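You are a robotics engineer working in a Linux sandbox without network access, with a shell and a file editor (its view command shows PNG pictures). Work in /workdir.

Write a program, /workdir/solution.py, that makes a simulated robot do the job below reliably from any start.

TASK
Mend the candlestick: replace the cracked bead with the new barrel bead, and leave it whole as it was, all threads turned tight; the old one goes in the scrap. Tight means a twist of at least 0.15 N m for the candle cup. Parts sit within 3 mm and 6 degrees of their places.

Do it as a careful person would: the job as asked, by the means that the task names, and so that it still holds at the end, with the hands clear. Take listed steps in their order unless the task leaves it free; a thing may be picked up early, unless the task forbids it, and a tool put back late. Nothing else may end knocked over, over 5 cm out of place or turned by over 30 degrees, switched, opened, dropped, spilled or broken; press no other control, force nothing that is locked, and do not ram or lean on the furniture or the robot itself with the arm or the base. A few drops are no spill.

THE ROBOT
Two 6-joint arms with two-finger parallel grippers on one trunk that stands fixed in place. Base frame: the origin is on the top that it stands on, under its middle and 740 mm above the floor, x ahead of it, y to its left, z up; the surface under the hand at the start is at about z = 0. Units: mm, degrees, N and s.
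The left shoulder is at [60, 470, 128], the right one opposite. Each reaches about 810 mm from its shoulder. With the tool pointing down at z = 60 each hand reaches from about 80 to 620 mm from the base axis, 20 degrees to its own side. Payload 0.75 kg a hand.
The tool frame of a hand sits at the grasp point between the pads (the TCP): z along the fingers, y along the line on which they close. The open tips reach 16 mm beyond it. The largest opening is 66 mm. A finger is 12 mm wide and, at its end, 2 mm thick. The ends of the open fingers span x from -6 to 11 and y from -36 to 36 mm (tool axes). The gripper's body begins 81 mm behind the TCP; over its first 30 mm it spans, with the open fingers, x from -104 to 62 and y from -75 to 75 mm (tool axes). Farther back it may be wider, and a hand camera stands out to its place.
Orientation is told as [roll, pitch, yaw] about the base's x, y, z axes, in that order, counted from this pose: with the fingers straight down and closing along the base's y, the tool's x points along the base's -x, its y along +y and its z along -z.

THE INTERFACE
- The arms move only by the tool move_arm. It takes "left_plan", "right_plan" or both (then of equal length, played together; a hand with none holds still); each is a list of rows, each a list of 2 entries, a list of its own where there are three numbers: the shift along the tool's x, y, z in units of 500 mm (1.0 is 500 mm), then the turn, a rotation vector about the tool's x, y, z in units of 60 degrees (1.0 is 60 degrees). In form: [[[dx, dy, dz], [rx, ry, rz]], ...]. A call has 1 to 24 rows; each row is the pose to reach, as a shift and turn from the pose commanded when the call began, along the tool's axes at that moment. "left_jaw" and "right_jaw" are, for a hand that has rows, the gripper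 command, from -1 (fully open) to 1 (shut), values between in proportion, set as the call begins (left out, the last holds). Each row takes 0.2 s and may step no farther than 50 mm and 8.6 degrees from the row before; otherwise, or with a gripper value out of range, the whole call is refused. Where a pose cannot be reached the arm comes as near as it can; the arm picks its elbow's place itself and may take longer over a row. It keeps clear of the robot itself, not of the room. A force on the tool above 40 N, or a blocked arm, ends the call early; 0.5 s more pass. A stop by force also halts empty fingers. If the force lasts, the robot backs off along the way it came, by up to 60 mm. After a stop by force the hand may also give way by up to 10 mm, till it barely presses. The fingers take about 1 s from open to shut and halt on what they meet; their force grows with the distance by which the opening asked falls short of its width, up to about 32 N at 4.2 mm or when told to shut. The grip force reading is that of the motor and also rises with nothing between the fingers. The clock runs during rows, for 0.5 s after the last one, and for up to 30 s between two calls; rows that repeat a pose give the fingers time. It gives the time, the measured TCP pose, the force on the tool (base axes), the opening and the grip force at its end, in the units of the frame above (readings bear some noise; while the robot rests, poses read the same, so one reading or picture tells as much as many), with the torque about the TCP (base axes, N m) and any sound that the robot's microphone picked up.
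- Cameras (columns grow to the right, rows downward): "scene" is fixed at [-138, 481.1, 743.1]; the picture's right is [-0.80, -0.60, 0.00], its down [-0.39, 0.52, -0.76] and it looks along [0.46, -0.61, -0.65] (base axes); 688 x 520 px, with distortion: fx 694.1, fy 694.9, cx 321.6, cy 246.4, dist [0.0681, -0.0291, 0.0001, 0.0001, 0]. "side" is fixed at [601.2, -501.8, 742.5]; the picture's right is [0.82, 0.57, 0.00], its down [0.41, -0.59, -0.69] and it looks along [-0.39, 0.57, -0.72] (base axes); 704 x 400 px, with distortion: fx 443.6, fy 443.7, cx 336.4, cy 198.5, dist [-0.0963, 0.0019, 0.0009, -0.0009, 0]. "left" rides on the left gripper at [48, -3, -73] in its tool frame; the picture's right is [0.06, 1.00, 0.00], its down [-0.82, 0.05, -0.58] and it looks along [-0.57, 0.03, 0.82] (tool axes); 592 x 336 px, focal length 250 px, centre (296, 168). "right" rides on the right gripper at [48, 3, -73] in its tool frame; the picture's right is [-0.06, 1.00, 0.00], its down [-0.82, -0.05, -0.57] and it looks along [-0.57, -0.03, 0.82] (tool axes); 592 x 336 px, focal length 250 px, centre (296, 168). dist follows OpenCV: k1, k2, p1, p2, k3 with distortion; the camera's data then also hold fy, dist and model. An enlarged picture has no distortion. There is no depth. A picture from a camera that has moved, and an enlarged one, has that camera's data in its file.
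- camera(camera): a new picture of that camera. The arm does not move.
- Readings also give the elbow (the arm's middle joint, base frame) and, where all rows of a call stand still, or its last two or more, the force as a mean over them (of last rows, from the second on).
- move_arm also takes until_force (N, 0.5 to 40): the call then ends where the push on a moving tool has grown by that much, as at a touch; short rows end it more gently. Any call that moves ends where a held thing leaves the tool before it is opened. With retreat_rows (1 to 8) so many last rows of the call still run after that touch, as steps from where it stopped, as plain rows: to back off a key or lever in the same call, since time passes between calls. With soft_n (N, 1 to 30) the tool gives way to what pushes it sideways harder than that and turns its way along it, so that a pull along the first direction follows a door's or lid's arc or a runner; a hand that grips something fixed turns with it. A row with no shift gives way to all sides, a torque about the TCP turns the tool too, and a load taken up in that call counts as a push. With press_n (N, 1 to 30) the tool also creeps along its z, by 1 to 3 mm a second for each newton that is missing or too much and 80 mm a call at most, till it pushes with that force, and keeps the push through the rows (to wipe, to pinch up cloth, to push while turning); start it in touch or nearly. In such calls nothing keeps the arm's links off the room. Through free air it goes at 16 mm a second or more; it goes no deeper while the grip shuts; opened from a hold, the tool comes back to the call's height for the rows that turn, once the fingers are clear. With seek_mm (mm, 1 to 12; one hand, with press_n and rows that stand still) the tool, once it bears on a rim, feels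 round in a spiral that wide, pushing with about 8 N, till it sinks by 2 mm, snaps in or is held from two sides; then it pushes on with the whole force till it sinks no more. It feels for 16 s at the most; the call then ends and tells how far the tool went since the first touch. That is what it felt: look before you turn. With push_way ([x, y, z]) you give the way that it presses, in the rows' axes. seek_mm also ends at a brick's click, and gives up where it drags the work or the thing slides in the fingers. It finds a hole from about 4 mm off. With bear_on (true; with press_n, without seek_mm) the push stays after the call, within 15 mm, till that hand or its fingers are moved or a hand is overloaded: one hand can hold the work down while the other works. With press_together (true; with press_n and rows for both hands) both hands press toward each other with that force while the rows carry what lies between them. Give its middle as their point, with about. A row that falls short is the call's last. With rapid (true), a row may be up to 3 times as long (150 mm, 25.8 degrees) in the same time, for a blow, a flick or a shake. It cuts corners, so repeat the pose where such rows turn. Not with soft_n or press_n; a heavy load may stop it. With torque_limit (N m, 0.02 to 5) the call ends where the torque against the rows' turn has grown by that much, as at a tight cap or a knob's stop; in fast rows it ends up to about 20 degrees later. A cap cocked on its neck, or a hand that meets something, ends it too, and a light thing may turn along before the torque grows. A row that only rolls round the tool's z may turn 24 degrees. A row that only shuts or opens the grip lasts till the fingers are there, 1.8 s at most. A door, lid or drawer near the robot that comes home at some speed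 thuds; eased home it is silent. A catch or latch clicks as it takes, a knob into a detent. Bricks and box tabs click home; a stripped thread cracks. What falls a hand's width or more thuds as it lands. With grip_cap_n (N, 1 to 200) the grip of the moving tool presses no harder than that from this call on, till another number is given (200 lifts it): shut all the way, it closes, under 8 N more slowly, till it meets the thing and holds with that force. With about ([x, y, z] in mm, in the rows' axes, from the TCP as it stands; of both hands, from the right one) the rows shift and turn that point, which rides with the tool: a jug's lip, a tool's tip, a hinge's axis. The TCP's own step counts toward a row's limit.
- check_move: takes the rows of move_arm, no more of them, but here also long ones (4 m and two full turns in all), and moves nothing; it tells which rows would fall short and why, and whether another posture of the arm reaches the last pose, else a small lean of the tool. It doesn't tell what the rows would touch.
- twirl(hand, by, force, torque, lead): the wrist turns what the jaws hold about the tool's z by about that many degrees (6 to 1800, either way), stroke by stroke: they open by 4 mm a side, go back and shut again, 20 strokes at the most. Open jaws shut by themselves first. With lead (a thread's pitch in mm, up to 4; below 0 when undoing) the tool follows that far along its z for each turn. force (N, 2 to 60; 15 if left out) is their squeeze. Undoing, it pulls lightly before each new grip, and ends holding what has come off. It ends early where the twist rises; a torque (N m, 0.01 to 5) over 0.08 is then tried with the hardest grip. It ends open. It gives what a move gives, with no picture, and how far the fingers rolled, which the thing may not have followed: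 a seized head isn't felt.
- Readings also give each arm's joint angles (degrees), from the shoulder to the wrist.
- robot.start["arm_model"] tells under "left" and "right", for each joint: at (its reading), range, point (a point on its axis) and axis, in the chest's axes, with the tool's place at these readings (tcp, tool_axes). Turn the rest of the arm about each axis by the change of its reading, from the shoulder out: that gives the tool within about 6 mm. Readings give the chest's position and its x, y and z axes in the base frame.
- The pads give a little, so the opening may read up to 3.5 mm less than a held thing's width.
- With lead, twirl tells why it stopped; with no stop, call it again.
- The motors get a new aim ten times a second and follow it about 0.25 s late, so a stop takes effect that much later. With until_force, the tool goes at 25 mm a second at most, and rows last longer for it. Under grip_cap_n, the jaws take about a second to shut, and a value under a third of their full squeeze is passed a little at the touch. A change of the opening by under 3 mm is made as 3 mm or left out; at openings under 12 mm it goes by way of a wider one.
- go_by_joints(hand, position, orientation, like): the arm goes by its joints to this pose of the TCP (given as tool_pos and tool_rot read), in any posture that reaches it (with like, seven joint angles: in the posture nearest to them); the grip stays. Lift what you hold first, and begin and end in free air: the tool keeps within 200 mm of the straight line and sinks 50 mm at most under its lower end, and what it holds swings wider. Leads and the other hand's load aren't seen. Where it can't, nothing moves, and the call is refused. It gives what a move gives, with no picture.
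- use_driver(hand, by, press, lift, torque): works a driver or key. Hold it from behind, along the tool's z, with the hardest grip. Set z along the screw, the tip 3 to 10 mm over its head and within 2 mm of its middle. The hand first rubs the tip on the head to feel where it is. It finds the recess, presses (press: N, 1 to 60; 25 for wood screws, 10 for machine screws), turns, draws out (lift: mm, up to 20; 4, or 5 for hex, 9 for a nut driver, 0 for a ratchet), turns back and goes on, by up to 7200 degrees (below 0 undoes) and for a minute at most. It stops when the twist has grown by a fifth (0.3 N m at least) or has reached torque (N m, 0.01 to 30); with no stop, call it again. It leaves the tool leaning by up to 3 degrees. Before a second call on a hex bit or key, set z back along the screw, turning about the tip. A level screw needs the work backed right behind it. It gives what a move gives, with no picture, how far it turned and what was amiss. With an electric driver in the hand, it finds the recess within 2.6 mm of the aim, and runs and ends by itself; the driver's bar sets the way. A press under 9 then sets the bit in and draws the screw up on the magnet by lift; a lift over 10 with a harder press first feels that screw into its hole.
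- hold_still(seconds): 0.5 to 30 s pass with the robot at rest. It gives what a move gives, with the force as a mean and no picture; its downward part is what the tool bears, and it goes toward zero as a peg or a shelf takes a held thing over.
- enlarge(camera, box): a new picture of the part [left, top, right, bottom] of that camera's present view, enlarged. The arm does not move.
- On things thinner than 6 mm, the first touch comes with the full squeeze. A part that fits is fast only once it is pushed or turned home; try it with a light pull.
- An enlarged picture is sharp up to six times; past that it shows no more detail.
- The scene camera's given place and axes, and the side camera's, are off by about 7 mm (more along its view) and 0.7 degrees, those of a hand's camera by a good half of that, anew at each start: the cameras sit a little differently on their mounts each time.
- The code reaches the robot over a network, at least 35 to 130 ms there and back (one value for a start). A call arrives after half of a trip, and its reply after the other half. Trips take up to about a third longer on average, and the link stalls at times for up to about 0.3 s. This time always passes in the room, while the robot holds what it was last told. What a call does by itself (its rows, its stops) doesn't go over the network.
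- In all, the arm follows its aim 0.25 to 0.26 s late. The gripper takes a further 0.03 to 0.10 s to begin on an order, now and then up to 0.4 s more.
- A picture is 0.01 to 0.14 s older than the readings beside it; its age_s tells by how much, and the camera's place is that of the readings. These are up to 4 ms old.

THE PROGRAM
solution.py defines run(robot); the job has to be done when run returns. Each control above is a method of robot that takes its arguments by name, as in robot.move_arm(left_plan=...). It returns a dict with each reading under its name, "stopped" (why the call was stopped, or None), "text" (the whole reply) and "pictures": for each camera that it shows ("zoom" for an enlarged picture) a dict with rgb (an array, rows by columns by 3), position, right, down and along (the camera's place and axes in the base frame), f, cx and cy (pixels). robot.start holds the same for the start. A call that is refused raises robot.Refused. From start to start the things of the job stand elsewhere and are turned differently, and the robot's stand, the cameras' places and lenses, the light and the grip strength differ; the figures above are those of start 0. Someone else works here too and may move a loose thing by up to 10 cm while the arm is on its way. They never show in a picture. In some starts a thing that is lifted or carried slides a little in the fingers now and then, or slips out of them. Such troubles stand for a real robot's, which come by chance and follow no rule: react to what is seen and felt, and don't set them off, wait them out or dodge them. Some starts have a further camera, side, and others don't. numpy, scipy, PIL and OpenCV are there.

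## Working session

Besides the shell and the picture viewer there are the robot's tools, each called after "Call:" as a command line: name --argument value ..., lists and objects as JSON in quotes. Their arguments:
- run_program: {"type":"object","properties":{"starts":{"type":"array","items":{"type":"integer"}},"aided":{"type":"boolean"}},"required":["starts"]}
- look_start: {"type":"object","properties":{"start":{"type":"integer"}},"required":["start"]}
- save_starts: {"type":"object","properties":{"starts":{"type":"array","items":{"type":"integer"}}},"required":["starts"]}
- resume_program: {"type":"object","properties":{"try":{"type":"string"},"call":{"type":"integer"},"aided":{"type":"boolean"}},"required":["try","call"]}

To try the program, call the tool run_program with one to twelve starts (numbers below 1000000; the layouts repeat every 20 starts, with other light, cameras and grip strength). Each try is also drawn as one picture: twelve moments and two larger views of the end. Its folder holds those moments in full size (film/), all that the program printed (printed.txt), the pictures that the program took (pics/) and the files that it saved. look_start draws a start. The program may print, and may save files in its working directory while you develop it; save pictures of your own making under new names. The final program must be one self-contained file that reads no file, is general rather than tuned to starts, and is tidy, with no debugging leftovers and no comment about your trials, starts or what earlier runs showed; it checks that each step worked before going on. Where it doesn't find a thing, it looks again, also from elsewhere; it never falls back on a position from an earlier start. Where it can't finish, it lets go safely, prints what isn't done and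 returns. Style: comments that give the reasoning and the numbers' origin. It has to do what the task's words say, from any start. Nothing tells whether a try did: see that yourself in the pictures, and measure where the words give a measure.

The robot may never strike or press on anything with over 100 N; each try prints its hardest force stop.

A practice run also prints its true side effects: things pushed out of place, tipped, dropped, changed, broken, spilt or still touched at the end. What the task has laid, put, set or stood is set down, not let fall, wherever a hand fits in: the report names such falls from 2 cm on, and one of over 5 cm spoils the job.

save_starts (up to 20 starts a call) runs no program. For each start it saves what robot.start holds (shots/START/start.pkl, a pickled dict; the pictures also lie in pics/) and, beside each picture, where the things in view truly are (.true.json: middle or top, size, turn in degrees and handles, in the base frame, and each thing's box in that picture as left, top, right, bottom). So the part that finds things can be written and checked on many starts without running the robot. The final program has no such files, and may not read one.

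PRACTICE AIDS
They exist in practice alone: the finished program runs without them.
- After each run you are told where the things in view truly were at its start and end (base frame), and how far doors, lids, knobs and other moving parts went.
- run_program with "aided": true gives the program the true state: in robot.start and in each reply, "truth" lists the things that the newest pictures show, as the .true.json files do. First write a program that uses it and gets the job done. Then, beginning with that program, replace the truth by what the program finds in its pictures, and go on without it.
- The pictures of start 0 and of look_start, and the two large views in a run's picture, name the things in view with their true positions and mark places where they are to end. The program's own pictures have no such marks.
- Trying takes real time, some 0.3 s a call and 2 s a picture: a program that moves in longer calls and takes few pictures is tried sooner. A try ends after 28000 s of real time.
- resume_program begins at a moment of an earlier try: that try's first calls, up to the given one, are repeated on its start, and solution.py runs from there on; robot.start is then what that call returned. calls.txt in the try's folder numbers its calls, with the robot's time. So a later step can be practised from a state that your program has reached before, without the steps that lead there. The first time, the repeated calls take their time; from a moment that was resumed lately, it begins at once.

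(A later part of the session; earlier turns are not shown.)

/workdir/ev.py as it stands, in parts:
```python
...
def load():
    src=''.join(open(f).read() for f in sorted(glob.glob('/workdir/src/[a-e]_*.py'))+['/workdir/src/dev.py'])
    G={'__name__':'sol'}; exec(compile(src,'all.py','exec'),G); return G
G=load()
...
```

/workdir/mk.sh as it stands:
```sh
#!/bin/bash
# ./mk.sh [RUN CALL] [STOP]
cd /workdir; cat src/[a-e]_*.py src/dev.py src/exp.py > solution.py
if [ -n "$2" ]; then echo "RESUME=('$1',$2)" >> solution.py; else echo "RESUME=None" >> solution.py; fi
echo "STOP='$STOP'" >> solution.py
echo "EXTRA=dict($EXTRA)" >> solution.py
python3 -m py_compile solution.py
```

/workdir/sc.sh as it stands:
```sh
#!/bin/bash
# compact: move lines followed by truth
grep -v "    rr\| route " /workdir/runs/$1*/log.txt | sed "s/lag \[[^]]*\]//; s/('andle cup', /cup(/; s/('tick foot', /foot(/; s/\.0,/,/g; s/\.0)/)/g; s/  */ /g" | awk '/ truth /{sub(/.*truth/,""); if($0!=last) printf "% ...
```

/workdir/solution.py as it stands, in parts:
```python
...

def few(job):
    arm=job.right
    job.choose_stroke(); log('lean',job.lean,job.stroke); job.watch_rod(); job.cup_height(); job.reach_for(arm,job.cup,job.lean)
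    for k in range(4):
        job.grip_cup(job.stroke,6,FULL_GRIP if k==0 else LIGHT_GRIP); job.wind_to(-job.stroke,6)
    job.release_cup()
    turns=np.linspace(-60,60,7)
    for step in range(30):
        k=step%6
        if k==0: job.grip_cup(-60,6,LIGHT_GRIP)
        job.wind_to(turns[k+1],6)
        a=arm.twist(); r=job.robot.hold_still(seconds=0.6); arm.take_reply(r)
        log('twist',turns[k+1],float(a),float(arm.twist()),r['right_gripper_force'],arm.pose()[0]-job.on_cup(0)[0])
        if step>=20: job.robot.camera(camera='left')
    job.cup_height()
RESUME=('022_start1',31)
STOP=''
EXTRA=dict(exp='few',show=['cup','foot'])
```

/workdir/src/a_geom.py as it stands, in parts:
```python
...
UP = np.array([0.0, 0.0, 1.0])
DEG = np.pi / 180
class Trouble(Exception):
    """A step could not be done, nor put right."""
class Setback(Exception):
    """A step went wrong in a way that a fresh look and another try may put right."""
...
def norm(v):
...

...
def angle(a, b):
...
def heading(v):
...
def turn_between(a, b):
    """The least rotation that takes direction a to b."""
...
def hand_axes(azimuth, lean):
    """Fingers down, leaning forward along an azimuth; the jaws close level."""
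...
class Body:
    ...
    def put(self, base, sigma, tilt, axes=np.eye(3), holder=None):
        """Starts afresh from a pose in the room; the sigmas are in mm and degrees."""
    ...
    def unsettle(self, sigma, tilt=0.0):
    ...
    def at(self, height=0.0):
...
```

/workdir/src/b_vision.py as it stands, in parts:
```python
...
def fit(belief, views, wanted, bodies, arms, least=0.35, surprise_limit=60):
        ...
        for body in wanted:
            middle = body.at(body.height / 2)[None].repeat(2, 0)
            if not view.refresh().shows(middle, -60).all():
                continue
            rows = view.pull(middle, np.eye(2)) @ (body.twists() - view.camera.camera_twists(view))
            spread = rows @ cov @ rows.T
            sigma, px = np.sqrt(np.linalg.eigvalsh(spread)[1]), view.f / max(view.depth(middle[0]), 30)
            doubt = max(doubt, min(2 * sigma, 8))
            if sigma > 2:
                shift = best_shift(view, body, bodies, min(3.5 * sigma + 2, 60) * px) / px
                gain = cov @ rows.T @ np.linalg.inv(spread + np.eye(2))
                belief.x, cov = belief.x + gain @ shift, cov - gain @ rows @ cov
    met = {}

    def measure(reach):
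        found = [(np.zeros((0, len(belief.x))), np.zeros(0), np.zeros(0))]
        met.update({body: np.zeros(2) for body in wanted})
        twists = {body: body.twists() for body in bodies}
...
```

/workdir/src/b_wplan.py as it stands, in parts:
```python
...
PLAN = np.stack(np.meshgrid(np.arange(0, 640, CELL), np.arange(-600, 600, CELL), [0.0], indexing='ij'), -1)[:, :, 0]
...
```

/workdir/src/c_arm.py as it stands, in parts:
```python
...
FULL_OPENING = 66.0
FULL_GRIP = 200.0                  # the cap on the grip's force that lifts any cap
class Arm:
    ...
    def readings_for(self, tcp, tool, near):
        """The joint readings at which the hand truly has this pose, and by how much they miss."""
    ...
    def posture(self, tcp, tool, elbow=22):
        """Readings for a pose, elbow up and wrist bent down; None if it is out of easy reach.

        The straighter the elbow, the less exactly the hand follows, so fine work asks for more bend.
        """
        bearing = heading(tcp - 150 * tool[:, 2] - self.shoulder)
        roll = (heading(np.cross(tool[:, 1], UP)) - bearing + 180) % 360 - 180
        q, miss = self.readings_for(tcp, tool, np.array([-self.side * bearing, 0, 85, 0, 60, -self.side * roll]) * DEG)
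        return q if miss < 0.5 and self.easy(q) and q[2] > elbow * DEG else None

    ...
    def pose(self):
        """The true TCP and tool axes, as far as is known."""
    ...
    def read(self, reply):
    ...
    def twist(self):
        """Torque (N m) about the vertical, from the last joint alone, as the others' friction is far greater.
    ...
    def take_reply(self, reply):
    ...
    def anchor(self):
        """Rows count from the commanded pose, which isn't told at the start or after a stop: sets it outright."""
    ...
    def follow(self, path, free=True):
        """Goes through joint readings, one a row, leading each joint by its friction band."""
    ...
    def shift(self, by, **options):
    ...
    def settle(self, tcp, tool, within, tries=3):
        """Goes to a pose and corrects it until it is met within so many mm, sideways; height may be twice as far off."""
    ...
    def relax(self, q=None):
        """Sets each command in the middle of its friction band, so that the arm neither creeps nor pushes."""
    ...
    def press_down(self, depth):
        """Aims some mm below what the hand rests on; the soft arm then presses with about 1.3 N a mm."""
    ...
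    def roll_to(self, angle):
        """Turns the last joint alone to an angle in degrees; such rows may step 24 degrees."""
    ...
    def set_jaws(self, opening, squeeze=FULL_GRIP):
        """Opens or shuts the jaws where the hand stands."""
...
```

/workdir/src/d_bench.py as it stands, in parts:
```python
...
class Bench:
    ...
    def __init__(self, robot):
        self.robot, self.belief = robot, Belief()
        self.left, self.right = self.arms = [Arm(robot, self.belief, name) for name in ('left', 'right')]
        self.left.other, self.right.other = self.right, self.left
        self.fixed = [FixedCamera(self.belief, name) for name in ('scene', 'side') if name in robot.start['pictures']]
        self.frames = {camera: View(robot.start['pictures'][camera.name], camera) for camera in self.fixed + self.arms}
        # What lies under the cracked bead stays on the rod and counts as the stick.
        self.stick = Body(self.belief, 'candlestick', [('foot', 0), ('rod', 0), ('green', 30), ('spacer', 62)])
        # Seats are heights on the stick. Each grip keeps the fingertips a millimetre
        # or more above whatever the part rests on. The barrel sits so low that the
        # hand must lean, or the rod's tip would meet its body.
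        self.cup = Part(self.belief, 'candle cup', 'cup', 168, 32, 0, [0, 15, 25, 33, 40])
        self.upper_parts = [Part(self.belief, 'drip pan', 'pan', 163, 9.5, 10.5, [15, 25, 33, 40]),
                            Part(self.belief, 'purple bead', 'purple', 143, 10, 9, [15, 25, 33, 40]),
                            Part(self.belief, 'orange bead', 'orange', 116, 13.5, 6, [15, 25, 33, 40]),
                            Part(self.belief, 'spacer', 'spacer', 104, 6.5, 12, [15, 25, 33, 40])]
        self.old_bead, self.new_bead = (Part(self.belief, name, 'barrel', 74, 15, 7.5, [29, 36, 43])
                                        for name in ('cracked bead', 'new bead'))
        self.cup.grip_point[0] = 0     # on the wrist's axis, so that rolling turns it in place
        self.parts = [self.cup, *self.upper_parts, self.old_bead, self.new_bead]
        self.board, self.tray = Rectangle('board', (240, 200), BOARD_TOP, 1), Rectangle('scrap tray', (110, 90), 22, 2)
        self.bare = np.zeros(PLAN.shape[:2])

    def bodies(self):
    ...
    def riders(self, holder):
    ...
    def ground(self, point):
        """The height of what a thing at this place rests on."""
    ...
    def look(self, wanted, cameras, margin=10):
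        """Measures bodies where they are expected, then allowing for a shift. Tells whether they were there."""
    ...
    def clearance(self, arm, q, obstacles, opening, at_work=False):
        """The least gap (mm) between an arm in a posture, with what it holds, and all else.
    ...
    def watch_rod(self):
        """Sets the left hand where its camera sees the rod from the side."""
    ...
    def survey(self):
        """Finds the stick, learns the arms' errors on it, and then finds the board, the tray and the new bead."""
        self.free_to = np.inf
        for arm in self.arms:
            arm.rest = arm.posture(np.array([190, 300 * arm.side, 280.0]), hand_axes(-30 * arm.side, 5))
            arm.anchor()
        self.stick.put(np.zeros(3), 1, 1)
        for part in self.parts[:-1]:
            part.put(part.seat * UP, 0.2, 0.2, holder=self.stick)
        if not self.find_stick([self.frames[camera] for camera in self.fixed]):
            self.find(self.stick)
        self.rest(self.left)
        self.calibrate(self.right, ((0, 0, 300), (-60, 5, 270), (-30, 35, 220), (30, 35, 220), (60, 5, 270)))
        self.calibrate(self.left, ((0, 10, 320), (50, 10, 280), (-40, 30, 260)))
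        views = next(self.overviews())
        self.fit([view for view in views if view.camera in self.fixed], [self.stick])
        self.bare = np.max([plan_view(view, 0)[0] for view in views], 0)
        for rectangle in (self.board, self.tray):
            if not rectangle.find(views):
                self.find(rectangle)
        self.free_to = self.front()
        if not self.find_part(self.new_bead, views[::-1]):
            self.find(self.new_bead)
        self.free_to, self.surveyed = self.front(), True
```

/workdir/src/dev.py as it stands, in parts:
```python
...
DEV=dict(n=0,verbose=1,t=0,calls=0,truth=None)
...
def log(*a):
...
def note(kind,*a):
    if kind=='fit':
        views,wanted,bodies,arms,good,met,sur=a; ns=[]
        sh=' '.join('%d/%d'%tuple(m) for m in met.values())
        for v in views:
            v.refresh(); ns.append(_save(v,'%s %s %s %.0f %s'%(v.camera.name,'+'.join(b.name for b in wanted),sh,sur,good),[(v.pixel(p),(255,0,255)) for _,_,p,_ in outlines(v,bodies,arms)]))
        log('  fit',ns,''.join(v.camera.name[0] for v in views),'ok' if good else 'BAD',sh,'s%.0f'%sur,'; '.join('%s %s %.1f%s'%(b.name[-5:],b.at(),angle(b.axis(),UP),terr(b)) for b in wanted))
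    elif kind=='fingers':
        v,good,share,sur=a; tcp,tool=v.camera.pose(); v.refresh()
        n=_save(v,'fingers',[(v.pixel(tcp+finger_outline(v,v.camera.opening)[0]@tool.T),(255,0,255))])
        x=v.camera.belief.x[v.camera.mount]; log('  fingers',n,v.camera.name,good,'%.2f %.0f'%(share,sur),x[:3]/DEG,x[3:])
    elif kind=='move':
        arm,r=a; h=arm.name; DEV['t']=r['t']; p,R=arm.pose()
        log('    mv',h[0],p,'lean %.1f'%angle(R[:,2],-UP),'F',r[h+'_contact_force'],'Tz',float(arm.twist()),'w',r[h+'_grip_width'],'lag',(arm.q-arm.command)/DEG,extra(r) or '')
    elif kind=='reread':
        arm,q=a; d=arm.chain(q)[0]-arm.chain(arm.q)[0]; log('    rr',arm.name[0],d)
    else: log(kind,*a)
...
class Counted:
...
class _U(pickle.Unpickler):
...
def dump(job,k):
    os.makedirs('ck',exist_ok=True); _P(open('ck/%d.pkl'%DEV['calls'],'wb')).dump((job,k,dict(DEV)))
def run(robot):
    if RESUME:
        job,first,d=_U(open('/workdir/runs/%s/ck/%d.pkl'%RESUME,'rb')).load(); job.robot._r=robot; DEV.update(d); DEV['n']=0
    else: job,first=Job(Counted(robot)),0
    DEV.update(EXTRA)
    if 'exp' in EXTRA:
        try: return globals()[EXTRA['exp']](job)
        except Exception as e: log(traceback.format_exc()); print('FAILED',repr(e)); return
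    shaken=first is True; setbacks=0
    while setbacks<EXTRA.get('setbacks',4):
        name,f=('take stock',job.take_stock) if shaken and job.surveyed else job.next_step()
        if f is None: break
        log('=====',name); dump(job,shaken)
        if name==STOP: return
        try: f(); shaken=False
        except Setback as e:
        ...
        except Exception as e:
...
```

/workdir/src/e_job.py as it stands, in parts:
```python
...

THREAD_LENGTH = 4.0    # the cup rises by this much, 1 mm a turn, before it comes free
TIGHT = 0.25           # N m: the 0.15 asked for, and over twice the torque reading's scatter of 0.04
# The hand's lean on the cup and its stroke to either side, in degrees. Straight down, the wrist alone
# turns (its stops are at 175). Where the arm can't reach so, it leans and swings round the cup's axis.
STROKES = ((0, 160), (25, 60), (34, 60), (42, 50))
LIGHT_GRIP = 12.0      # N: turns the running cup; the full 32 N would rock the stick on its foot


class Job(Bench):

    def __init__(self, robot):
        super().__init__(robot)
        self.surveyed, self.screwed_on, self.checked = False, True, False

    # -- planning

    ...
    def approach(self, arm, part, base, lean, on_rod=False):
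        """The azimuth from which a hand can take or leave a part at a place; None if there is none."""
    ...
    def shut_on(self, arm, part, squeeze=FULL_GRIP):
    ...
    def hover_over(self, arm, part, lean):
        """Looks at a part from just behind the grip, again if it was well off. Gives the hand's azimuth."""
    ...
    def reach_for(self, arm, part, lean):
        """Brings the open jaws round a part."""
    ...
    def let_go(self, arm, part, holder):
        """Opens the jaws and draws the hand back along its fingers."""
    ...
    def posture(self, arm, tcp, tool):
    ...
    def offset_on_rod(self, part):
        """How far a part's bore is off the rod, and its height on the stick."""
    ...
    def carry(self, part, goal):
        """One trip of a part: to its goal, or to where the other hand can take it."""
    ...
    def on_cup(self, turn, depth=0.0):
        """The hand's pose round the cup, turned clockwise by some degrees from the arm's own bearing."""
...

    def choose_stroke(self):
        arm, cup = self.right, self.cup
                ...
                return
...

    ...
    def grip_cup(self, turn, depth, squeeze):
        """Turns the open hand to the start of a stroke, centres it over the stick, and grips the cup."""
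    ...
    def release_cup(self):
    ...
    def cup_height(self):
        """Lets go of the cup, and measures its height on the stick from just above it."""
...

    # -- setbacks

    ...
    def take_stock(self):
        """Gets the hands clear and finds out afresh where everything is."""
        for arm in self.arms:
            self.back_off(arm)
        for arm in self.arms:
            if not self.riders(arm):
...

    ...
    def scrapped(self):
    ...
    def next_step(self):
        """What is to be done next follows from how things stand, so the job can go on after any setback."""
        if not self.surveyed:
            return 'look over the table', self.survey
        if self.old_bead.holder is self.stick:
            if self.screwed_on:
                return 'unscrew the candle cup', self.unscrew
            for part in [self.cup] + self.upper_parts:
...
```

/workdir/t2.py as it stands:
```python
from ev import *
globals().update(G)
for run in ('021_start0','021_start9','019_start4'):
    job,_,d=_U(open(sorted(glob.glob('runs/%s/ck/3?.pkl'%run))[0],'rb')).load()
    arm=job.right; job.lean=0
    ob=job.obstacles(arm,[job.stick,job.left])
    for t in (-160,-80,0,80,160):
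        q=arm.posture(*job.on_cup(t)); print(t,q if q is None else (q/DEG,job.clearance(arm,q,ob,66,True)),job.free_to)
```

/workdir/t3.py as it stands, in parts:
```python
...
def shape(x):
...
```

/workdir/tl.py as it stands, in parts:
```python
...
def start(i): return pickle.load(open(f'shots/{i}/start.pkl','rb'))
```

```bash
cd /workdir && sed -i 's/0, 60, -self.side \* roll\]) \* DEG)/0, 60, self.side * roll]) * DEG)/' src/c_arm.py && python3 t2.py | head -5; ls runs/021_start9/ck; cat > src/exp.py <<'E'

def curve(job):
    arm=job.right
    job.choose_stroke(); log('lean',job.lean,job.stroke); job.watch_rod(); job.cup_height(); job.reach_for(arm,job.cup,job.lean)
    def go(turns,spy=2):
        for i,t in enumerate(turns):
            arm.roll_to(t); a=arm.twist(); r=job.robot.hold_still(seconds=0.5); arm.take_reply(r)
            log('twist',t,float(a),float(arm.twist()),r['right_gripper_force'],r['right_contact_force'][2],float(arm.q[5]/DEG),float(arm.pose()[0][2]))
            if i%spy==spy-1: job.robot.camera(camera='left')
    job.grip_cup(0,12,FULL_GRIP)
    go([-4,-10,-20,-40,-60,-90,-120,-150],4)
    go([-135,-120,-100,-80,-60,-45,-30,-15,0,15,30,45,60,75])
    go([0,-60],2)
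    log('light 12'); job.grip_cup(-60,6,12)
    go([-40,-20,0,20,40,60,80,100,120])
    log('light 8'); job.release_cup(); job.grip_cup(0,6,FULL_GRIP); go([-120],1); job.grip_cup(-60,6,7)
    go([-30,0,20,40,60,80,100,120])
    job.release_cup()
E
EXTRA="exp='curve',show=['cup','foot']" ./mk.sh 021_start9 31
```

```text
-160 (array([  58.8,   28.0,   54.3,    3.8,   97.5, -161.1]), np.float64(143.20156850650903)) 431.0
-80 (array([ 58.8,  28.0,  54.3,   3.7,  97.5, -81.1]), np.float64(154.23084997871513)) 431.0
0 (array([58.8, 28.1, 54.3,  3.8, 97.6, -1.1]), np.float64(145.68206626301117)) 431.0
80 (array([58.8, 28.1, 54.3,  3.8, 97.6, 78.9]), np.float64(118.85558397184911)) 431.0
160 (array([ 58.8,  28.0,  54.3,   3.8,  97.5, 158.9]), np.float64(150.10273685877962)) 431.0
0.pkl
109.pkl
122.pkl
136.pkl
150.pkl
164.pkl
179.pkl
193.pkl
201.pkl
207.pkl
214.pkl
236.pkl
259.pkl
279.pkl
299.pkl
31.pkl
318.pkl
338.pkl
```

Call:
resume_program --try "021_start9" --call 31 --aided true

```text
start 9: the program ran to its end; ended at 190 s after 137 calls; force stops 0; side effects: candle cup is still touched; picture: runs/024_start9/film.png
truly, at the start (base frame, mm): green ball bead middle [305.0, -90.0, 46.0], turned -90.0 degrees; brass spacer middle [305.0, -90.0, 68.0], turned -90.0 degrees; barrel bead middle [202.0, 162.0, 15.0], turned 70.0 degrees; brass spacer middle [305.0, -90.0, 110.0], turned -90.0 degrees; orange ball bead middle [305.0, -90.0, 129.0], turned -90.0 degrees; purple cone bead middle [305.0, -90.0, 153.0], turned -90.0 degrees; drip pan middle [305.0, -90.0, 170.0], turned -90.0 degrees; candle cup middle [305.0, -90.0, 188.0], turned -90.0 degrees; cracked bead middle [305.0, -90.0, 89.0], turned -90.0 degrees; scrap top [365.0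, 110.0, 4.0], turned -90.0 degrees; candlestick foot middle [305.0, -90.0, 88.0], turned -90.0 degrees; scrap tray middle [365.0, 110.0, 11.0], turned -90.0 degrees; leaflet middle [552.0, -106.0, 133.0], turned -87.0 degrees; bead board middle [300.0, -305.0, 3.0], turned -90.0 degrees
truly, at the end (base frame, mm): green ball bead middle [309.0, -91.0, 46.0], turned -94.0 degrees; brass spacer middle [309.0, -91.0, 68.0], turned -94.0 degrees; barrel bead middle [202.0, 162.0, 15.0], turned 70.0 degrees; brass spacer middle [309.0, -91.0, 110.0], turned -94.0 degrees; orange ball bead middle [309.0, -91.0, 129.0], turned -95.0 degrees; purple cone bead middle [309.0, -91.0, 153.0], turned -95.0 degrees; drip pan middle [309.0, -91.0, 170.0], turned -95.0 degrees; candle cup middle [309.0, -91.0, 188.0], turned -129.0 degrees; cracked bead middle [309.0, -91.0, 89.0], turned -94.0 degrees; scrap top [365.0, 110.0, 4.0], turned -90.0 degrees; candlestick foot middle [309.0, -91.0, 88.0], turned -94.0 degrees; scrap tray middle [365.0, 110.0, 11.0], turned -90.0 degrees; leaflet middle [552.0, -106.0, 133.0], turned -87.0 degrees; bead board middle [300.0, -305.0, 3.0], turned -90.0 degrees; oval stone middle [193.0, 452.0, 14.0], turned -112.0 degrees; square stone middle [253.0, 452.0, 13.0], turned -101.0 degrees
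FAILED Setback('the right arm was stopped: stopped in row 2 (right hand): the held thing left the tool; the commanded pose is now the measured one')
```

```bash
cd /workdir && ./sc.sh 024_start9 | grep "twist\|light\|lean [0-9]* [0-9]*$\|Error\|Setback" | cut -c1-150
```

```text
[31 51] lean 0 160
[45 73] twist -4 -0.17 -0.12 33.20 13.10 -3.75 199.91
[47 75] twist -10 -0.19 -0.13 33.30 12.80 -9.80 199.91
[49 77] twist -20 -0.12 -0.09 32.70 8.00 -19.55 199.80
[51 79] twist -40 -0.14 -0.09 33.00 11.00 -39.57 199.60
[54 81] twist -60 -0.15 -0.14 32.50 9.80 -59.78 199.77
[56 83] twist -90 -0.13 -0.13 32.80 8.70 -89.55 199.77
[58 86] twist -120 -0.06 -0.11 32.70 7.50 -119.58 199.74
[60 88] twist -150 -0.15 -0.12 32.90 8.90 -149.35 199.79
[63 90] twist -135 0.09 0.08 32.80 6.20 -135.14 199.69
[65 92] twist -120 0.11 0.07 32.90 6.60 -120.33 199.61
[68 94] twist -100 0.12 0.10 33.20 7.50 -100.28 199.34
[70 96] twist -80 0.10 0.09 33.00 4.60 -80.47 199.23
[73 98] twist -60 0.15 0.10 33.40 5.60 -60.39 199.24
[75 100] twist -45 0.15 0.06 33.30 7.50 -45.52 199.14
[78 103] twist -30 0.15 0.08 32.90 11.40 -30.62 199.03
[80 105] twist -15 0.15 0.10 33.00 11.50 -15.31 198.83
[83 107] twist 0 0.10 0.14 32.50 8.20 -0.27 198.64
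[85 109] twist 15 0.20 0.12 32.90 7.30 14.63 198.53
[88 111] twist 30 0.22 0.12 32.80 6.20 29.86 198.52
[90 113] twist 45 0.22 0.15 33.20 9.90 44.72 198.19
[93 115] twist 60 0.26 0.20 33.60 5.00 59.66 198.08
[95 117] twist 75 0.32 0.19 33.00 5.10 74.49 197.96
[98 120] twist 0 -0.17 -0.12 32.70 10.60 0.57 197.81
[100 122] twist -60 -0.12 -0.08 33.60 7.80 -59.51 197.73
[101 122] light 12
[111 134] twist -40 0.10 0.06 10.10 4.30 -40.38 201.11
[113 136] twist -20 0.12 0.09 10.10 6.00 -20.41 200.89
[116 138] twist 0 0.19 0.11 10.00 7.30 -0.48 200.70
[118 140] twist 20 0.16 0.14 10.10 7.10 19.50 200.59
[121 142] twist 40 0.19 0.10 10.00 6.00 39.38 200.58
[123 144] twist 60 0.19 0.16 10.00 5.20 59.41 200.37
[126 147] twist 80 0.11 0.14 9.70 3.50 79.82 200.43
[128 149] twist 100 0.11 0.05 9.90 1.10 99.82 200.73
[131 152] twist 120 0.08 0.04 10.10 3.30 119.89 200.68
[131 152] light 8
[142 166] twist -120 -0.11 -0.09 33.10 1.30 -119.54 202.36
[153 177] twist -30 0.14 0.10 6.50 4.50 -30.35 197.78
[155 179] twist 0 0.13 0.15 5.90 4.70 -0.45 197.50
[158 181] twist 20 0.19 0.12 6.60 2.10 19.60 197.48
[160 183] twist 40 0.21 0.12 7.10 3.40 39.73 197.48
[163 186] twist 60 0.21 0.10 8.90 3.20 59.39 197.47
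[165 188] twist 80 0.18 0.15 5.90 -0.30 79.65 197.37
 arm.roll_to(t); a=arm.twist(); r=job.robot.hold_still(seconds=0.5); arm.take_reply(r)
 raise Setback('the %s arm was stopped: %s' % (self.name, reply['stopped'] or 'out of reach'))
<run_path>.Setback: the right arm was stopped: stopped in row 2 (right hand): the held thing left the tool; the commanded pose is 
```

```bash
cd /workdir && grep "twist\|truth\|light" runs/024_start9/log.txt | sed "s/('andle cup', /cup(/; s/('tick foot', /foot(/; s/\.0,/,/g; s/\.0)/)/g; s/  */ /g" | awk '/truth/{sub(/.*truth/,""); if($0!=last) printf "%s",$0; last=$0; next}{printf "\n%s",$0}' | cut -c1-160; grep -h "twist\|running" runs/01[0-9]*/log.txt | head -5; ls runs
```

```text
 [cup(305, -90, 188, -90, 0), foot(305, -90, 88, -90, 0)] [cup(305, -90, 188, -86, 0), foot(305, -90, 88, -90, 0)]
[45 73] twist -4 -0.17 -0.12 33.20 13.10 -3.75 199.91 [cup(305, -90, 188, -80, 0), foot(305, -90, 88, -90, 0)]
[47 75] twist -10 -0.19 -0.13 33.30 12.80 -9.80 199.91 [cup(305, -90, 188, -70, 0), foot(305, -90, 88, -90, 0)]
[49 77] twist -20 -0.12 -0.09 32.70 8.00 -19.55 199.80 [cup(305, -90, 188, -50, 0), foot(305, -90, 88, -90, 0)]
[51 79] twist -40 -0.14 -0.09 33.00 11.00 -39.57 199.60 [cup(305, -90, 188, -30, 0), foot(305, -90, 88, -90, 0)]
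[54 81] twist -60 -0.15 -0.14 32.50 9.80 -59.78 199.77 [cup(305, -90, 188, 0, 0), foot(305, -90, 88, -90, 0)]
[56 83] twist -90 -0.13 -0.13 32.80 8.70 -89.55 199.77 [cup(305, -90, 188, 31, 0), foot(305, -90, 88, -90, 0)]
[58 86] twist -120 -0.06 -0.11 32.70 7.50 -119.58 199.74 [cup(305, -90, 188, 61, 0), foot(305, -90, 88, -90, 0)]
[60 88] twist -150 -0.15 -0.12 32.90 8.90 -149.35 199.79 [cup(305, -90, 188, 47, 0), foot(305, -90, 88, -90, 0)]
[63 90] twist -135 0.09 0.08 32.80 6.20 -135.14 199.69 [cup(305, -90, 188, 32, 0), foot(305, -90, 88, -90, 0)]
[65 92] twist -120 0.11 0.07 32.90 6.60 -120.33 199.61 [cup(305, -90, 188, 12, 0), foot(305, -90, 88, -90, 0)]
[68 94] twist -100 0.12 0.10 33.20 7.50 -100.28 199.34 [cup(305, -90, 188, -8, 0), foot(305, -90, 88, -90, 0)]
[70 96] twist -80 0.10 0.09 33.00 4.60 -80.47 199.23 [cup(305, -90, 188, -27, 0), foot(305, -90, 88, -90, 0)]
[73 98] twist -60 0.15 0.10 33.40 5.60 -60.39 199.24 [cup(305, -90, 188, -42, 0), foot(305, -90, 88, -90, 0)]
[75 100] twist -45 0.15 0.06 33.30 7.50 -45.52 199.14 [cup(305, -90, 188, -57, 0), foot(305, -90, 88, -90, 0)]
[78 103] twist -30 0.15 0.08 32.90 11.40 -30.62 199.03 [cup(305, -90, 188, -72, 0), foot(305, -90, 88, -90, 0)]
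[80 105] twist -15 0.15 0.10 33.00 11.50 -15.31 198.83 [cup(305, -90, 188, -86, 0), foot(305, -90, 88, -90, 0)]
[83 107] twist 0 0.10 0.14 32.50 8.20 -0.27 198.64 [cup(305, -90, 188, -101, 0), foot(305, -90, 88, -90, 0)]
[85 109] twist 15 0.20 0.12 32.90 7.30 14.63 198.53 [cup(305, -90, 188, -115, 0), foot(305, -90, 88, -90, 0)]
[88 111] twist 30 0.22 0.12 32.80 6.20 29.86 198.52 [cup(305, -90, 188, -130, 0), foot(305, -90, 88, -90, 0)]
[90 113] twist 45 0.22 0.15 33.20 9.90 44.72 198.19 [cup(305, -90, 188, -143, 0), foot(305, -90, 88, -90, 0)]
[93 115] twist 60 0.26 0.20 33.60 5.00 59.66 198.08 [cup(305, -90, 188, -157, 0), foot(305, -90, 88, -90, 0)]
[95 117] twist 75 0.32 0.19 33.00 5.10 74.49 197.96 [cup(305, -90, 188, -84, 0), foot(305, -90, 88, -90, 0)]
[98 120] twist 0 -0.17 -0.12 32.70 10.60 0.57 197.81 [cup(305, -90, 188, -23, 0), foot(305, -90, 88, -90, 0)]
[100 122] twist -60 -0.12 -0.08 33.60 7.80 -59.51 197.73
[101 122] light 12 [cup(305, -90, 188, -37, 0), foot(305, -90, 88, -90, 0)]
[111 134] twist -40 0.10 0.06 10.10 4.30 -40.38 201.11 [cup(305, -90, 188, -57, 0), foot(305, -90, 88, -90, 0)]
[113 136] twist -20 0.12 0.09 10.10 6.00 -20.41 200.89 [cup(305, -90, 188, -77, 0), foot(305, -90, 88, -90, 0)]
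[116 138] twist 0 0.19 0.11 10.00 7.30 -0.48 200.70 [cup(305, -90, 188, -97, 0), foot(305, -90, 88, -90, 0)]
[118 140] twist 20 0.16 0.14 10.10 7.10 19.50 200.59 [cup(305, -90, 188, -116, 0), foot(305, -90, 88, -90, 0)]
[121 142] twist 40 0.19 0.10 10.00 6.00 39.38 200.58 [cup(305, -90, 188, -133, 0), foot(305, -90, 88, -90, 0)]
[123 144] twist 60 0.19 0.16 10.00 5.20 59.41 200.37 [cup(305, -90, 188, -138, 0), foot(305, -90, 88, -90, 0)]
[126 147] twist 80 0.11 0.14 9.70 3.50 79.82 200.43 [cup(306, -91, 188, -141, 0), foot(306, -91, 88, -91, 0)]
[128 149] twist 100 0.11 0.05 9.90 1.10 99.82 200.73 [cup(307, -96, 189, -144, 2), foot(308, -93, 89, -94, 2)]
[131 152] twist 120 0.08 0.04 10.10 3.30 119.89 200.68
[131 152] light 8 [cup(309, -91, 188, -144, 0), foot(309, -91, 88, -94, 0)] [cup(309, -91, 188, -24, 0), foot(309, -91, 88, -94, 0)]
[142 166] twist -120 -0.11 -0.09 33.10 1.30 -119.54 202.36 [cup(309, -91, 188, -47, 0), foot(309, -91, 88, -94, 0)]
[153 177] twist -30 0.14 0.10 6.50 4.50 -30.35 197.78 [cup(309, -91, 188, -77, 0), foot(309, -91, 88, -94, 0)]
[155 179] twist 0 0.13 0.15 5.90 4.70 -0.45 197.50 [cup(309, -91, 188, -96, 0), foot(309, -91, 88, -94, 0)]
[158 181] twist 20 0.19 0.12 6.60 2.10 19.60 197.48 [cup(309, -91, 188, -113, 0), foot(309, -91, 88, -94, 0)]
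[160 183] twist 40 0.21 0.12 7.10 3.40 39.73 197.48 [cup(309, -91, 188, -123, 0), foot(309, -91, 88, -94, 0)]
[163 186] twist 60 0.21 0.10 8.90 3.20 59.39 197.47 [cup(309, -91, 188, -128, 0), foot(309, -91, 88, -94, 0)]
[165 188] twist 80 0.18 0.15 5.90 -0.30 79.65 197.37 [cup(309, -91, 188, -129, 0), foot(309, -91, 88, -94, 0)]
 arm.roll_to(t); a=arm.twist(); r=job.robot.hold_still(seconds=0.5); arm.take_reply(r)
[46 76] twist -0.12
[53 87] twist -0.07
[63 102] twist -0.08
[71 115] twist -0.09
[78 126] twist -0.05
002_start0
003_start0
004_start0
005_start0
005_start3
005_start9
006_start0
007_start9
008_start9
009_start9
010_start9
011_start9
012_start9
013_start7
014_start9
015_start9
016_start9
017_start3
017_start7
018_start3
019_start4
019_start7
020_start4
021_start0
021_start1
021_start9
022_start1
023_start1
024_start9
```

```bash
cd /workdir && python3 - <<'E'
s=open('src/e_job.py').read()
a=s.index("THREAD_LENGTH = 4.0"); b=s.index("class Job(Bench)")
s=s[:a]+'''THREAD_LENGTH = 4.0    # the cup rises by this much, 1 mm a turn, before it comes free
WRIST_STROKE = 160.0   # the wrist rolls this far either way; its stops are at 175 degrees
# (squeeze in N, mm aimed too deep). A light grip lets the running cup find its own axis, where a hard
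# one would rock the stick. It slips at 0.2 N m, so the seat takes the full grip, and a press of some
# 10 N that keeps the foot from turning along.
RUNNING, SEATED = (16.0, 5.0), (FULL_GRIP, 12.0)
# At the seat the twist grows by 0.036 N m in a step of 12 degrees. When five readings average this
# much, the last is 0.26 N m: over the 0.15 asked for by several times the mean's scatter of 0.03.
TWIST_STEP, TIGHT = 12.0, 0.19


'''+s[b:]
s=s.replace("self.surveyed, self.screwed_on, self.checked = False, True, False","self.surveyed, self.screwed_on, self.checked = False, True, False\n        self.rise = self.lean = self.stroke = 0.0")
a=s.index("    def choose_stroke(self)"); b=s.index("    # -- setbacks")
s=s[:a]+'''    def reach_for_cup(self, swing, elbow):
        """Brings the open jaws round the cup: straight down if the arm reaches, so that the wrist alone turns.

        Else the hand leans, as little as keeps the elbow bent while it swings so far to either side.
        """
        arm, cup = self.right, self.cup
        obstacles = self.obstacles(arm, [self.stick, self.left])
        for self.lean in (0, 15, 20, 25, 30, 35, 40):
            self.stroke, bend = (swing, elbow) if self.lean else (WRIST_STROKE, 40)
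            postures = [arm.posture(*self.on_cup(turn), bend) for turn in (-self.stroke, 0, self.stroke)]
            if (all(q is not None and self.clearance(arm, q, obstacles, FULL_OPENING, at_work=True) > 10 for q in postures)
                    and self.approach(arm, cup, cup.at(), self.lean, on_rod=True) is not None):
                note('lean', self.lean, self.stroke)
                self.watch_rod()
                return self.reach_for(arm, cup, self.lean)
        raise Trouble('the candle cup is out of reach')

    def wind_to(self, turn, depth=0.0):
        """Turns the hand about the cup's axis, aiming some mm too deep if it is to press."""
        arm = self.right
        now = heading(self.stick.at() - arm.shoulder) - heading(np.cross(arm.pose()[1][:, 1], UP))
        now = (now + 180) % 360 - 180
        if self.lean == 0:
            arm.roll_to(turn)
        else:
            path = [arm.q]
            for step in np.linspace(now, turn, int(abs(turn - now) / 6.5) + 2)[1:]:
                path.append(arm.readings_for(*self.on_cup(step, depth), path[-1])[0])
            arm.follow(path[1:], free=depth == 0)
        if depth:
            self.expect_cup(self.rise - (turn - now) / 360)

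    def expect_cup(self, rise, sigma=0.4):
        """Notes how far the cup is up its thread."""
        self.rise = float(np.clip(rise, 0, THREAD_LENGTH))
        self.cup.put(self.stick.at(self.cup.seat + self.rise), [0.3, 0.3, sigma], 0.3, holder=self.stick)

    def grip_cup(self, turn, squeeze, depth):
        """Turns the open hand to the start of a stroke, centres it over the stick, and grips the cup."""
        arm = self.right
        self.release_cup()
        self.wind_to(turn)
        self.stick.unsettle([1, 1, 0])
        if not (self.look([self.stick], [self.left] + [arm] * (self.lean > 0)) or self.look([self.stick], self.fixed)):
            raise Setback('the candlestick is not where it was')
        (tcp, tool), (at, axes) = self.on_cup(turn), arm.pose()
        note('stroke', self.stick.at(), at - tcp, angle(tool[:, 2], axes[:, 2]), self.rise)
        if norm((at - tcp) * [1, 1, 0.35]) > 1.6 or angle(tool[:, 2], axes[:, 2]) > 1:
            arm.settle(tcp, turn_between(axes[:, 2], tool[:, 2]) @ axes, 1.2)
        if self.lean == 0:
            arm.relax()
        self.shut_on(arm, self.cup, squeeze)
        if self.lean == 0:
            arm.press_down(depth)

    def release_cup(self):
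        if self.right.jaw == 1:
            self.right.relax()
            self.right.set_jaws(self.cup.width + 16)

    def run_cup(self, way, grip):
        """One whole stroke, clockwise (1) or back (-1)."""
        self.grip_cup(-way * self.stroke, *grip)
        self.wind_to(way * self.stroke, grip[1])

    def measure_rise(self):
        """Lets go of the cup, and measures how far it is up its thread from just above it."""
        self.release_cup()
        self.wind_to(0)
        self.stick.unsettle([1.5, 1.5, 0])
        self.expect_cup(self.rise, 1.8)
        self.hover_over(self.right, self.cup, self.lean)
        rise = self.offset_on_rod(self.cup)[1] - self.cup.seat
        note('rise', rise, self.rise)
        # Counted turns are finer than the camera, unless they are plainly wrong.
        if abs(rise - self.rise) > 1:
            self.expect_cup(rise)
        return rise

    def unscrew(self):
        """Turns the cup until 1.5 more turns raise it no further; on its thread they raise it by 1.5 mm."""
        before = self.rise
        for _ in range(5):
            self.reach_for_cup(60, 52)
            turns = max(THREAD_LENGTH + 0.3 - self.rise, 1.5)
            for _ in range(int(np.ceil(turns * 180 / self.stroke))):
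                self.run_cup(-1, SEATED if self.rise < 0.3 else RUNNING)
            rise = self.measure_rise()
            if rise > THREAD_LENGTH / 2 and rise - before < 0.75:
                self.screwed_on = False
                return
            before = rise
        raise Setback('the cup does not come loose')

    def screw_tight(self):
        """Runs the cup down in whole strokes to near its seat, then in small steps until the twist is there."""
        self.reach_for_cup(60, 52)
        while self.rise - self.stroke / 180 > 0.25:
            self.run_cup(1, RUNNING)
        if self.lean:
            # The less the hand leans, the better its wrist feels the twist.
            self.measure_rise()
            self.reach_for_cup(30, 44)
        turns, twists = np.arange(-self.stroke, self.stroke + 1, TWIST_STEP), []
        for step in range(int((self.rise + 1.5) * 360 / TWIST_STEP)):
            k = step % (len(turns) - 1)
            if k == 0:
                self.grip_cup(turns[0], *SEATED)
            self.wind_to(turns[k + 1], SEATED[1])
            twists.append(self.right.twist())
            # What the wrist reads while the cup still runs freely is its own friction, 0.05 to 0.14 N m.
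            friction = np.clip(np.median(twists[:max(8, step - 8)]), 0.05, 0.14)
            note('twist', turns[k + 1], twists[-1], np.mean(twists[-5:]) - friction, self.rise, self.right.pose()[0] - self.on_cup(0)[0])
            if step > 1 and np.mean(twists[-5:]) - friction > TIGHT:
                break
        else:
            self.measure_rise()
            raise Setback('the cup does not get tight')
        self.expect_cup(0)
        if self.measure_rise() > 1.6:
            raise Setback('the cup is tight but not down on the pan')
        self.screwed_on = True

'''+s[b:]
open('src/e_job.py','w').write(s)
s=open('src/b_vision.py').read()
s=s.replace("            if sigma > 2:\n","            if sigma > 2 and body.holder not in wanted:\n")
open('src/b_vision.py','w').write(s)
open('src/exp.py','w').write('''
def few(job):
    job.rise=0
    job.reach_for_cup(60,52)
    for k in range(3): job.run_cup(-1,SEATED if k==0 else RUNNING)
    job.measure_rise()
    job.screw_tight()
''')
E
grep -n "rise" src/e_job.py | head -30;  EXTRA="exp='few',show=['cup','foot']" ./mk.sh 022_start1 31
```

```text
5:THREAD_LENGTH = 4.0    # the cup rises by this much, 1 mm a turn, before it comes free
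21:        self.rise = self.lean = self.stroke = 0.0
313:            self.expect_cup(self.rise - (turn - now) / 360)
315:    def expect_cup(self, rise, sigma=0.4):
317:        self.rise = float(np.clip(rise, 0, THREAD_LENGTH))
318:        self.cup.put(self.stick.at(self.cup.seat + self.rise), [0.3, 0.3, sigma], 0.3, holder=self.stick)
329:        note('stroke', self.stick.at(), at - tcp, angle(tool[:, 2], axes[:, 2]), self.rise)
348:    def measure_rise(self):
353:        self.expect_cup(self.rise, 1.8)
355:        rise = self.offset_on_rod(self.cup)[1] - self.cup.seat
356:        note('rise', rise, self.rise)
358:        if abs(rise - self.rise) > 1:
359:            self.expect_cup(rise)
360:        return rise
364:        before = self.rise
367:            turns = max(THREAD_LENGTH + 0.3 - self.rise, 1.5)
369:                self.run_cup(-1, SEATED if self.rise < 0.3 else RUNNING)
370:            rise = self.measure_rise()
371:            if rise > THREAD_LENGTH / 2 and rise - before < 0.75:
374:            before = rise
380:        while self.rise - self.stroke / 180 > 0.25:
384:            self.measure_rise()
387:        for step in range(int((self.rise + 1.5) * 360 / TWIST_STEP)):
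395:            note('twist', turns[k + 1], twists[-1], np.mean(twists[-5:]) - friction, self.rise, self.right.pose()[0] - self.on_cup(0)[0])
399:            self.measure_rise()
402:        if self.measure_rise() > 1.6:
```

```bash
cd /workdir && python3 - <<'E'
s=open('src/e_job.py').read()
s=s.replace('''        now = heading(self.stick.at() - arm.shoulder) - heading(np.cross(arm.pose()[1][:, 1], UP))
        now = (now + 180) % 360 - 180
        if self.lean == 0:
            arm.roll_to(turn)
        else:
            path = [arm.q]
''','''        if self.lean == 0:
            now = arm.command[5] / DEG
            arm.roll_to(turn)
        else:
            now = heading(self.stick.at() - arm.shoulder) - heading(np.cross(arm.pose()[1][:, 1], UP))
            path = [arm.q]
''')
open('src/e_job.py','w').write(s)
E
EXTRA="exp='few',show=['cup','foot']" ./mk.sh 022_start1 31
```

```text
(no output)
```

Call:
resume_program --try "022_start1" --call 31 --aided true

```text
start 1: the program ran to its end; ended at 218 s after 108 calls; force stops 0; side effects: none; picture: runs/025_start1/film.png
truly, at the start (base frame, mm): green ball bead middle [355.0, 10.0, 46.0], turned -90.0 degrees; brass spacer middle [355.0, 10.0, 68.0], turned -90.0 degrees; barrel bead middle [321.0, 133.0, 15.0], turned 75.0 degrees; brass spacer middle [355.0, 10.0, 110.0], turned -90.0 degrees; orange ball bead middle [355.0, 10.0, 129.0], turned -90.0 degrees; purple cone bead middle [355.0, 10.0, 153.0], turned -90.0 degrees; drip pan middle [355.0, 10.0, 170.0], turned -90.0 degrees; candle cup middle [355.0, 10.0, 188.0], turned -90.0 degrees; cracked bead middle [355.0, 10.0, 89.0], turned -90.0 degrees; scrap top [415.0, 210.0, 4.0], turned -90.0 degrees; candlestick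 foot middle [355.0, 10.0, 88.0], turned -90.0 degrees; scrap tray middle [415.0, 210.0, 11.0], turned -90.0 degrees; bead board middle [350.0, -205.0, 3.0], turned -90.0 degrees; leaflet middle [612.0, 22.0, 133.0], turned -90.0 degrees
truly, at the end (base frame, mm): green ball bead middle [358.0, 12.0, 46.0], turned -89.0 degrees; brass spacer middle [358.0, 12.0, 68.0], turned -89.0 degrees; barrel bead middle [321.0, 133.0, 15.0], turned 75.0 degrees; brass spacer middle [358.0, 12.0, 110.0], turned -89.0 degrees; orange ball bead middle [358.0, 12.0, 129.0], turned -89.0 degrees; purple cone bead middle [358.0, 12.0, 153.0], turned -89.0 degrees; drip pan middle [358.0, 12.0, 170.0], turned -89.0 degrees; candle cup middle [358.0, 12.0, 188.0], turned -171.0 degrees; cracked bead middle [358.0, 12.0, 89.0], turned -89.0 degrees; scrap top [415.0, 210.0, 4.0], turned -90.0 degrees; candlestick foot middle [358.0, 12.0, 88.0], turned -89.0 degrees; scrap tray middle [415.0, 210.0, 11.0], turned -90.0 degrees; leaflet middle [612.0, 22.0, 133.0], turned -90.0 degrees; bead board middle [350.0, -205.0, 3.0], turned -90.0 degrees; oval stone middle [243.0, 552.0, 14.0], turned -112.0 degrees; square stone middle [303.0, 552.0, 13.0], turned -101.0 degrees
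```

```bash
cd /workdir && grep "twist\|truth\|lean [0-9]* [0-9]*$\|rise\|stroke\|BAD\|Setback\|Error" runs/025_start1/log.txt | sed "s/('andle cup', /cup(/; s/('tick foot', /foot(/; s/\.0,/,/g; s/\.0)/)/g; s/  */ /g" | awk '/truth/{sub(/.*truth/,""); if($0!=last) printf "%s",$0; last=$0; next}{printf "\n%s",$0}' | cut -c1-160
```

```text
[31 53] lean 35 60 [cup(355, 10, 188, -90, 0), foot(355, 10, 88, -90, 0)]
[41 72] stroke [349.7 6.0 0.0] [ 0.4 -1.1 0.3] 0.21 0 [cup(359, 10, 188, 30, 0), foot(359, 10, 88, -86, 0)]
[48 85] stroke [353.5 6.0 0.0] [-4.7 1.3 -2.7] 0.19 0.33 [cup(359, 10, 188, 151, 0), foot(359, 10, 88, -86, 0)]
[57 102] stroke [353.9 6.0 0.0] [-0.1 1.3 -1.5] 0.13 0.67 [cup(359, 10, 189, -88, 0), foot(359, 10, 88, -86, 0)]
[64 116] rise 0.60 1.00
[64 116] lean 35 60
[72 126] stroke [354.3 5.8 0.0] [-0.7 -1.0 -1.2] 0.27 1.00 [cup(359, 10, 188, 161, 0), foot(359, 10, 88, -86, 0)]
[79 139] stroke [354.3 5.9 0.0] [ 0.8 -1.5 -0.4] 0.20 0.67 [cup(359, 10, 188, 42, 0), foot(359, 10, 88, -86, 0)]
[87 155] rise -0.02 0.34
[87 155] lean 15 30
[94 163] stroke [354.0 5.6 0.0] [-1.5 -1.9 -0.4] 0.18 0.34
[99 171] twist -18.00 0.10 0.00 0.30 [-0.9 -0.8 -0.2]
[100 172] twist -6.00 0.15 0.00 0.27 [-0.9 -1.1 -0.5]
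[101 173] twist 6.00 0.10 0.01 0.23 [-1.3 -0.9 -0.8]
[102 174] twist 18.00 0.08 0.01 0.20 [-1.2 -0.4 -0.8]
[103 176] twist 30.00 0.15 0.01 0.17 [-1.0 -0.2 -0.9] [cup(359, 10, 188, -18, 0), foot(359, 10, 88, -86, 0)]
[108 180] stroke [354.1 5.6 0.0] [ 0.6 0.1 -0.3] 0.54 0.17
[110 184] twist -18.00 -0.02 -0.01 0.13 [-0.7 0.1 -0.6]
[111 185] twist -6.00 0.11 -0.02 0.10 [-0.7 0.2 -0.9]
[112 186] twist 6.00 0.07 -0.02 0.06 [-0.8 0.2 -0.9]
[113 188] twist 18.00 0.25 0.01 0.03 [-0.7 0.1 -1.1]
[114 189] twist 30.00 0.10 -0.00 0.00 [-0.7 0.5 -1.2] [cup(359, 10, 188, -77, 0), foot(359, 10, 88, -86, 0)]
[119 194] stroke [354.1 5.7 0.0] [ 0.7 -0.2 -0.1] 0.31 0.00
[121 197] twist -18.00 0.11 0.03 0.00 [-0.7 1.1 -0.4]
[122 198] twist -6.00 0.24 0.05 0.00 [-0.4 1.0 -0.3]
[123 200] twist 6.00 0.30 0.10 0.00 [-0.1 1.0 -0.6]
[124 201] twist 18.00 0.27 0.10 0.00 [ 0.0 1.1 -1.0]
[125 202] twist 30.00 0.23 0.13 0.00 [ 0.3 0.9 -0.7] [cup(359, 10, 188, -136, 0), foot(359, 10, 88, -86, 0)]
[130 207] stroke [354.2 5.8 0.0] [-0.2 -0.4 -0.0] 0.04 0.00
[132 211] twist -18.00 0.25 0.16 0.00 [-0.8 -0.6 -0.4]
[133 212] twist -6.00 0.37 0.18 0.00 [-2.5 1.2 -0.6]
[134 213] twist 6.00 0.43 0.21 0.00 [-2.7 1.3 -0.7] [cup(358, 12, 188, -171, 0), foot(358, 12, 88, -89, 0)]
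[139 218] rise -0.47 0.00
```

```bash
cd /workdir && python3 - <<'E'
s=open('src/e_job.py').read()
s=s.replace("self.surveyed, self.screwed_on, self.checked = False, True, False","self.surveyed, self.screwed_on, self.checked, self.shaken = False, True, False, False")
s=s.replace('''            return 'look over the table', self.survey
''','''            return 'look over the table', self.survey
        if self.shaken:
            return 'take stock', self.take_stock
''')
s+='''
    def work(self):
        """Takes step after step; after a setback it takes stock and tries again, a few times for each step."""
        tries = []
        while True:
            name, step = self.next_step()
            if step is None:
                return
            tries.append(name)
            if tries.count(name) > (20 if self.shaken else 7):
                raise Trouble('could not ' + name)
            note('step', self, name)
            try:
                step()
                self.shaken = False
            except (Setback, self.robot.Refused) as setback:
                print('Setback in "%s": %s' % (name, setback))
                note('SETBACK', setback)
                self.shaken = True

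    def put_away(self, arm):
        """Sets down what a hand holds: on a free place, or failing that on what lies under it."""
        for part in self.riders(arm):
            try:
                self.carry(part, self.board)
            except (Setback, Trouble):
                if part.holder is arm:
                    below = [body.at(body.height)[2] for body in self.bodies()
                             if body is not part and norm((body.at() - part.at())[:2]) < body.radius + part.radius]
                    arm.shift((max(below + [self.ground(part.at())]) - part.at()[2]) * UP, step=5, free=False)
                    self.let_go(arm, part, None)

    def leave(self):
        """Empties the hands and takes them clear, as far as each of these moves can be made."""
        for arm in self.arms:
            for move in (self.back_off, self.put_away, self.rest):
                try:
                    move(arm)
                except (Setback, self.robot.Refused) as setback:
                    print('The %s hand could not be cleared: %s' % (arm.name, setback))

    def undone(self):
        whole = all(part.holder is self.stick for part in [self.cup] + self.upper_parts)
        return [text for done, text in ((self.surveyed and self.scrapped(), 'the cracked bead is not in the scrap'),
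                                        (self.new_bead.holder is self.stick, 'the new bead is not on the stick'),
                                        (whole, 'the stick is not whole'),
                                        (self.screwed_on and self.rise < 1, 'the candle cup is not tight'),
                                        (self.checked, 'the work is not checked')) if not done]


def run(robot):
    job = Job(robot)
    try:
        job.work()
    except Trouble as trouble:
        print('Giving up: %s.' % trouble)
    job.leave()
    print('Not done: %s.' % '; '.join(job.undone()) if job.undone() else 'The candlestick is mended.')
'''
open('src/e_job.py','w').write(s)
s=open('src/dev.py').read()
a=s.index("def run(robot):")
s=s[:a]+'''_run,_Job=run,Job
class _Stop(BaseException): pass
def run(robot):
    global Job
    if RESUME:
        job,first,d=_U(open('/workdir/runs/%s/ck/%d.pkl'%RESUME,'rb')).load(); job.robot._r=robot; DEV.update(d); DEV['n']=0
        for k,v in dict(shaken=first is True,rise=0.0,checked=False,lean=0,stroke=0).items(): job.__dict__.setdefault(k,v)
        job.tray.__dict__.setdefault('known',True)
    else: job=Job(Counted(robot))
    DEV.update(EXTRA)
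    try:
        if 'exp' in EXTRA: return globals()[EXTRA['exp']](job)
        def once(r):
            global Job
            Job=_Job; return job
        Job=once; _run(robot)
    except _Stop: return
    except Exception as e: log(traceback.format_exc()); print('FAILED',repr(e)); return
    print('done',DEV['t'],int(time.process_time()))
'''
s=s.replace("    elif kind=='reread':","""    elif kind=='step':
        log('=====',a[1]); dump(a[0],a[0].shaken)
        if a[1]==STOP: raise _Stop
    elif kind=='reread':""")
open('src/dev.py','w').write(s)
s=open('src/d_bench.py').read()
s=s.replace('''        self.free_to = np.inf
        for arm in self.arms:
            arm.rest = arm.posture(np.array([190, 300 * arm.side, 280.0]), hand_axes(-30 * arm.side, 5))
            arm.anchor()
''','''        for arm in self.arms:
            arm.anchor()
''')
s=s.replace("        self.bare = np.zeros(PLAN.shape[:2])\n","""        self.bare, self.free_to, self.surveyed = np.zeros(PLAN.shape[:2]), np.inf, False
        for arm in self.arms:
            arm.rest = arm.posture(np.array([190, 300 * arm.side, 280.0]), hand_axes(-30 * arm.side, 5))
""")
open('src/d_bench.py','w').write(s)
s=open('src/e_job.py').read()
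s=s.replace("self.surveyed, self.screwed_on, self.checked, self.shaken = False, True, False, False","self.screwed_on, self.checked, self.shaken = True, False, False")
open('src/e_job.py','w').write(s)
E
echo > src/exp.py; ./mk.sh; python3 - <<'E'
import pickle,sys
sys.argv=['x']
exec(open('/workdir/ev.py').read().split('def get')[0])
st=pickle.load(open('/workdir/shots/3/start.pkl','rb'))
class R: start=st; Refused=KeyError
j=G['Job'](R); print(j.left.rest/G['DEG'],j.right.rest/G['DEG'],j.undone())
E
```

```text
[ 54.5 -29.4 107.8  -2.1  97.1  24.1] [ 54.5 -29.5 107.8  -2.1  97.1  24.1] ['the cracked bead is not in the scrap', 'the new bead is not on the stick', 'the stick is not whole', 'the work is not checked']
```

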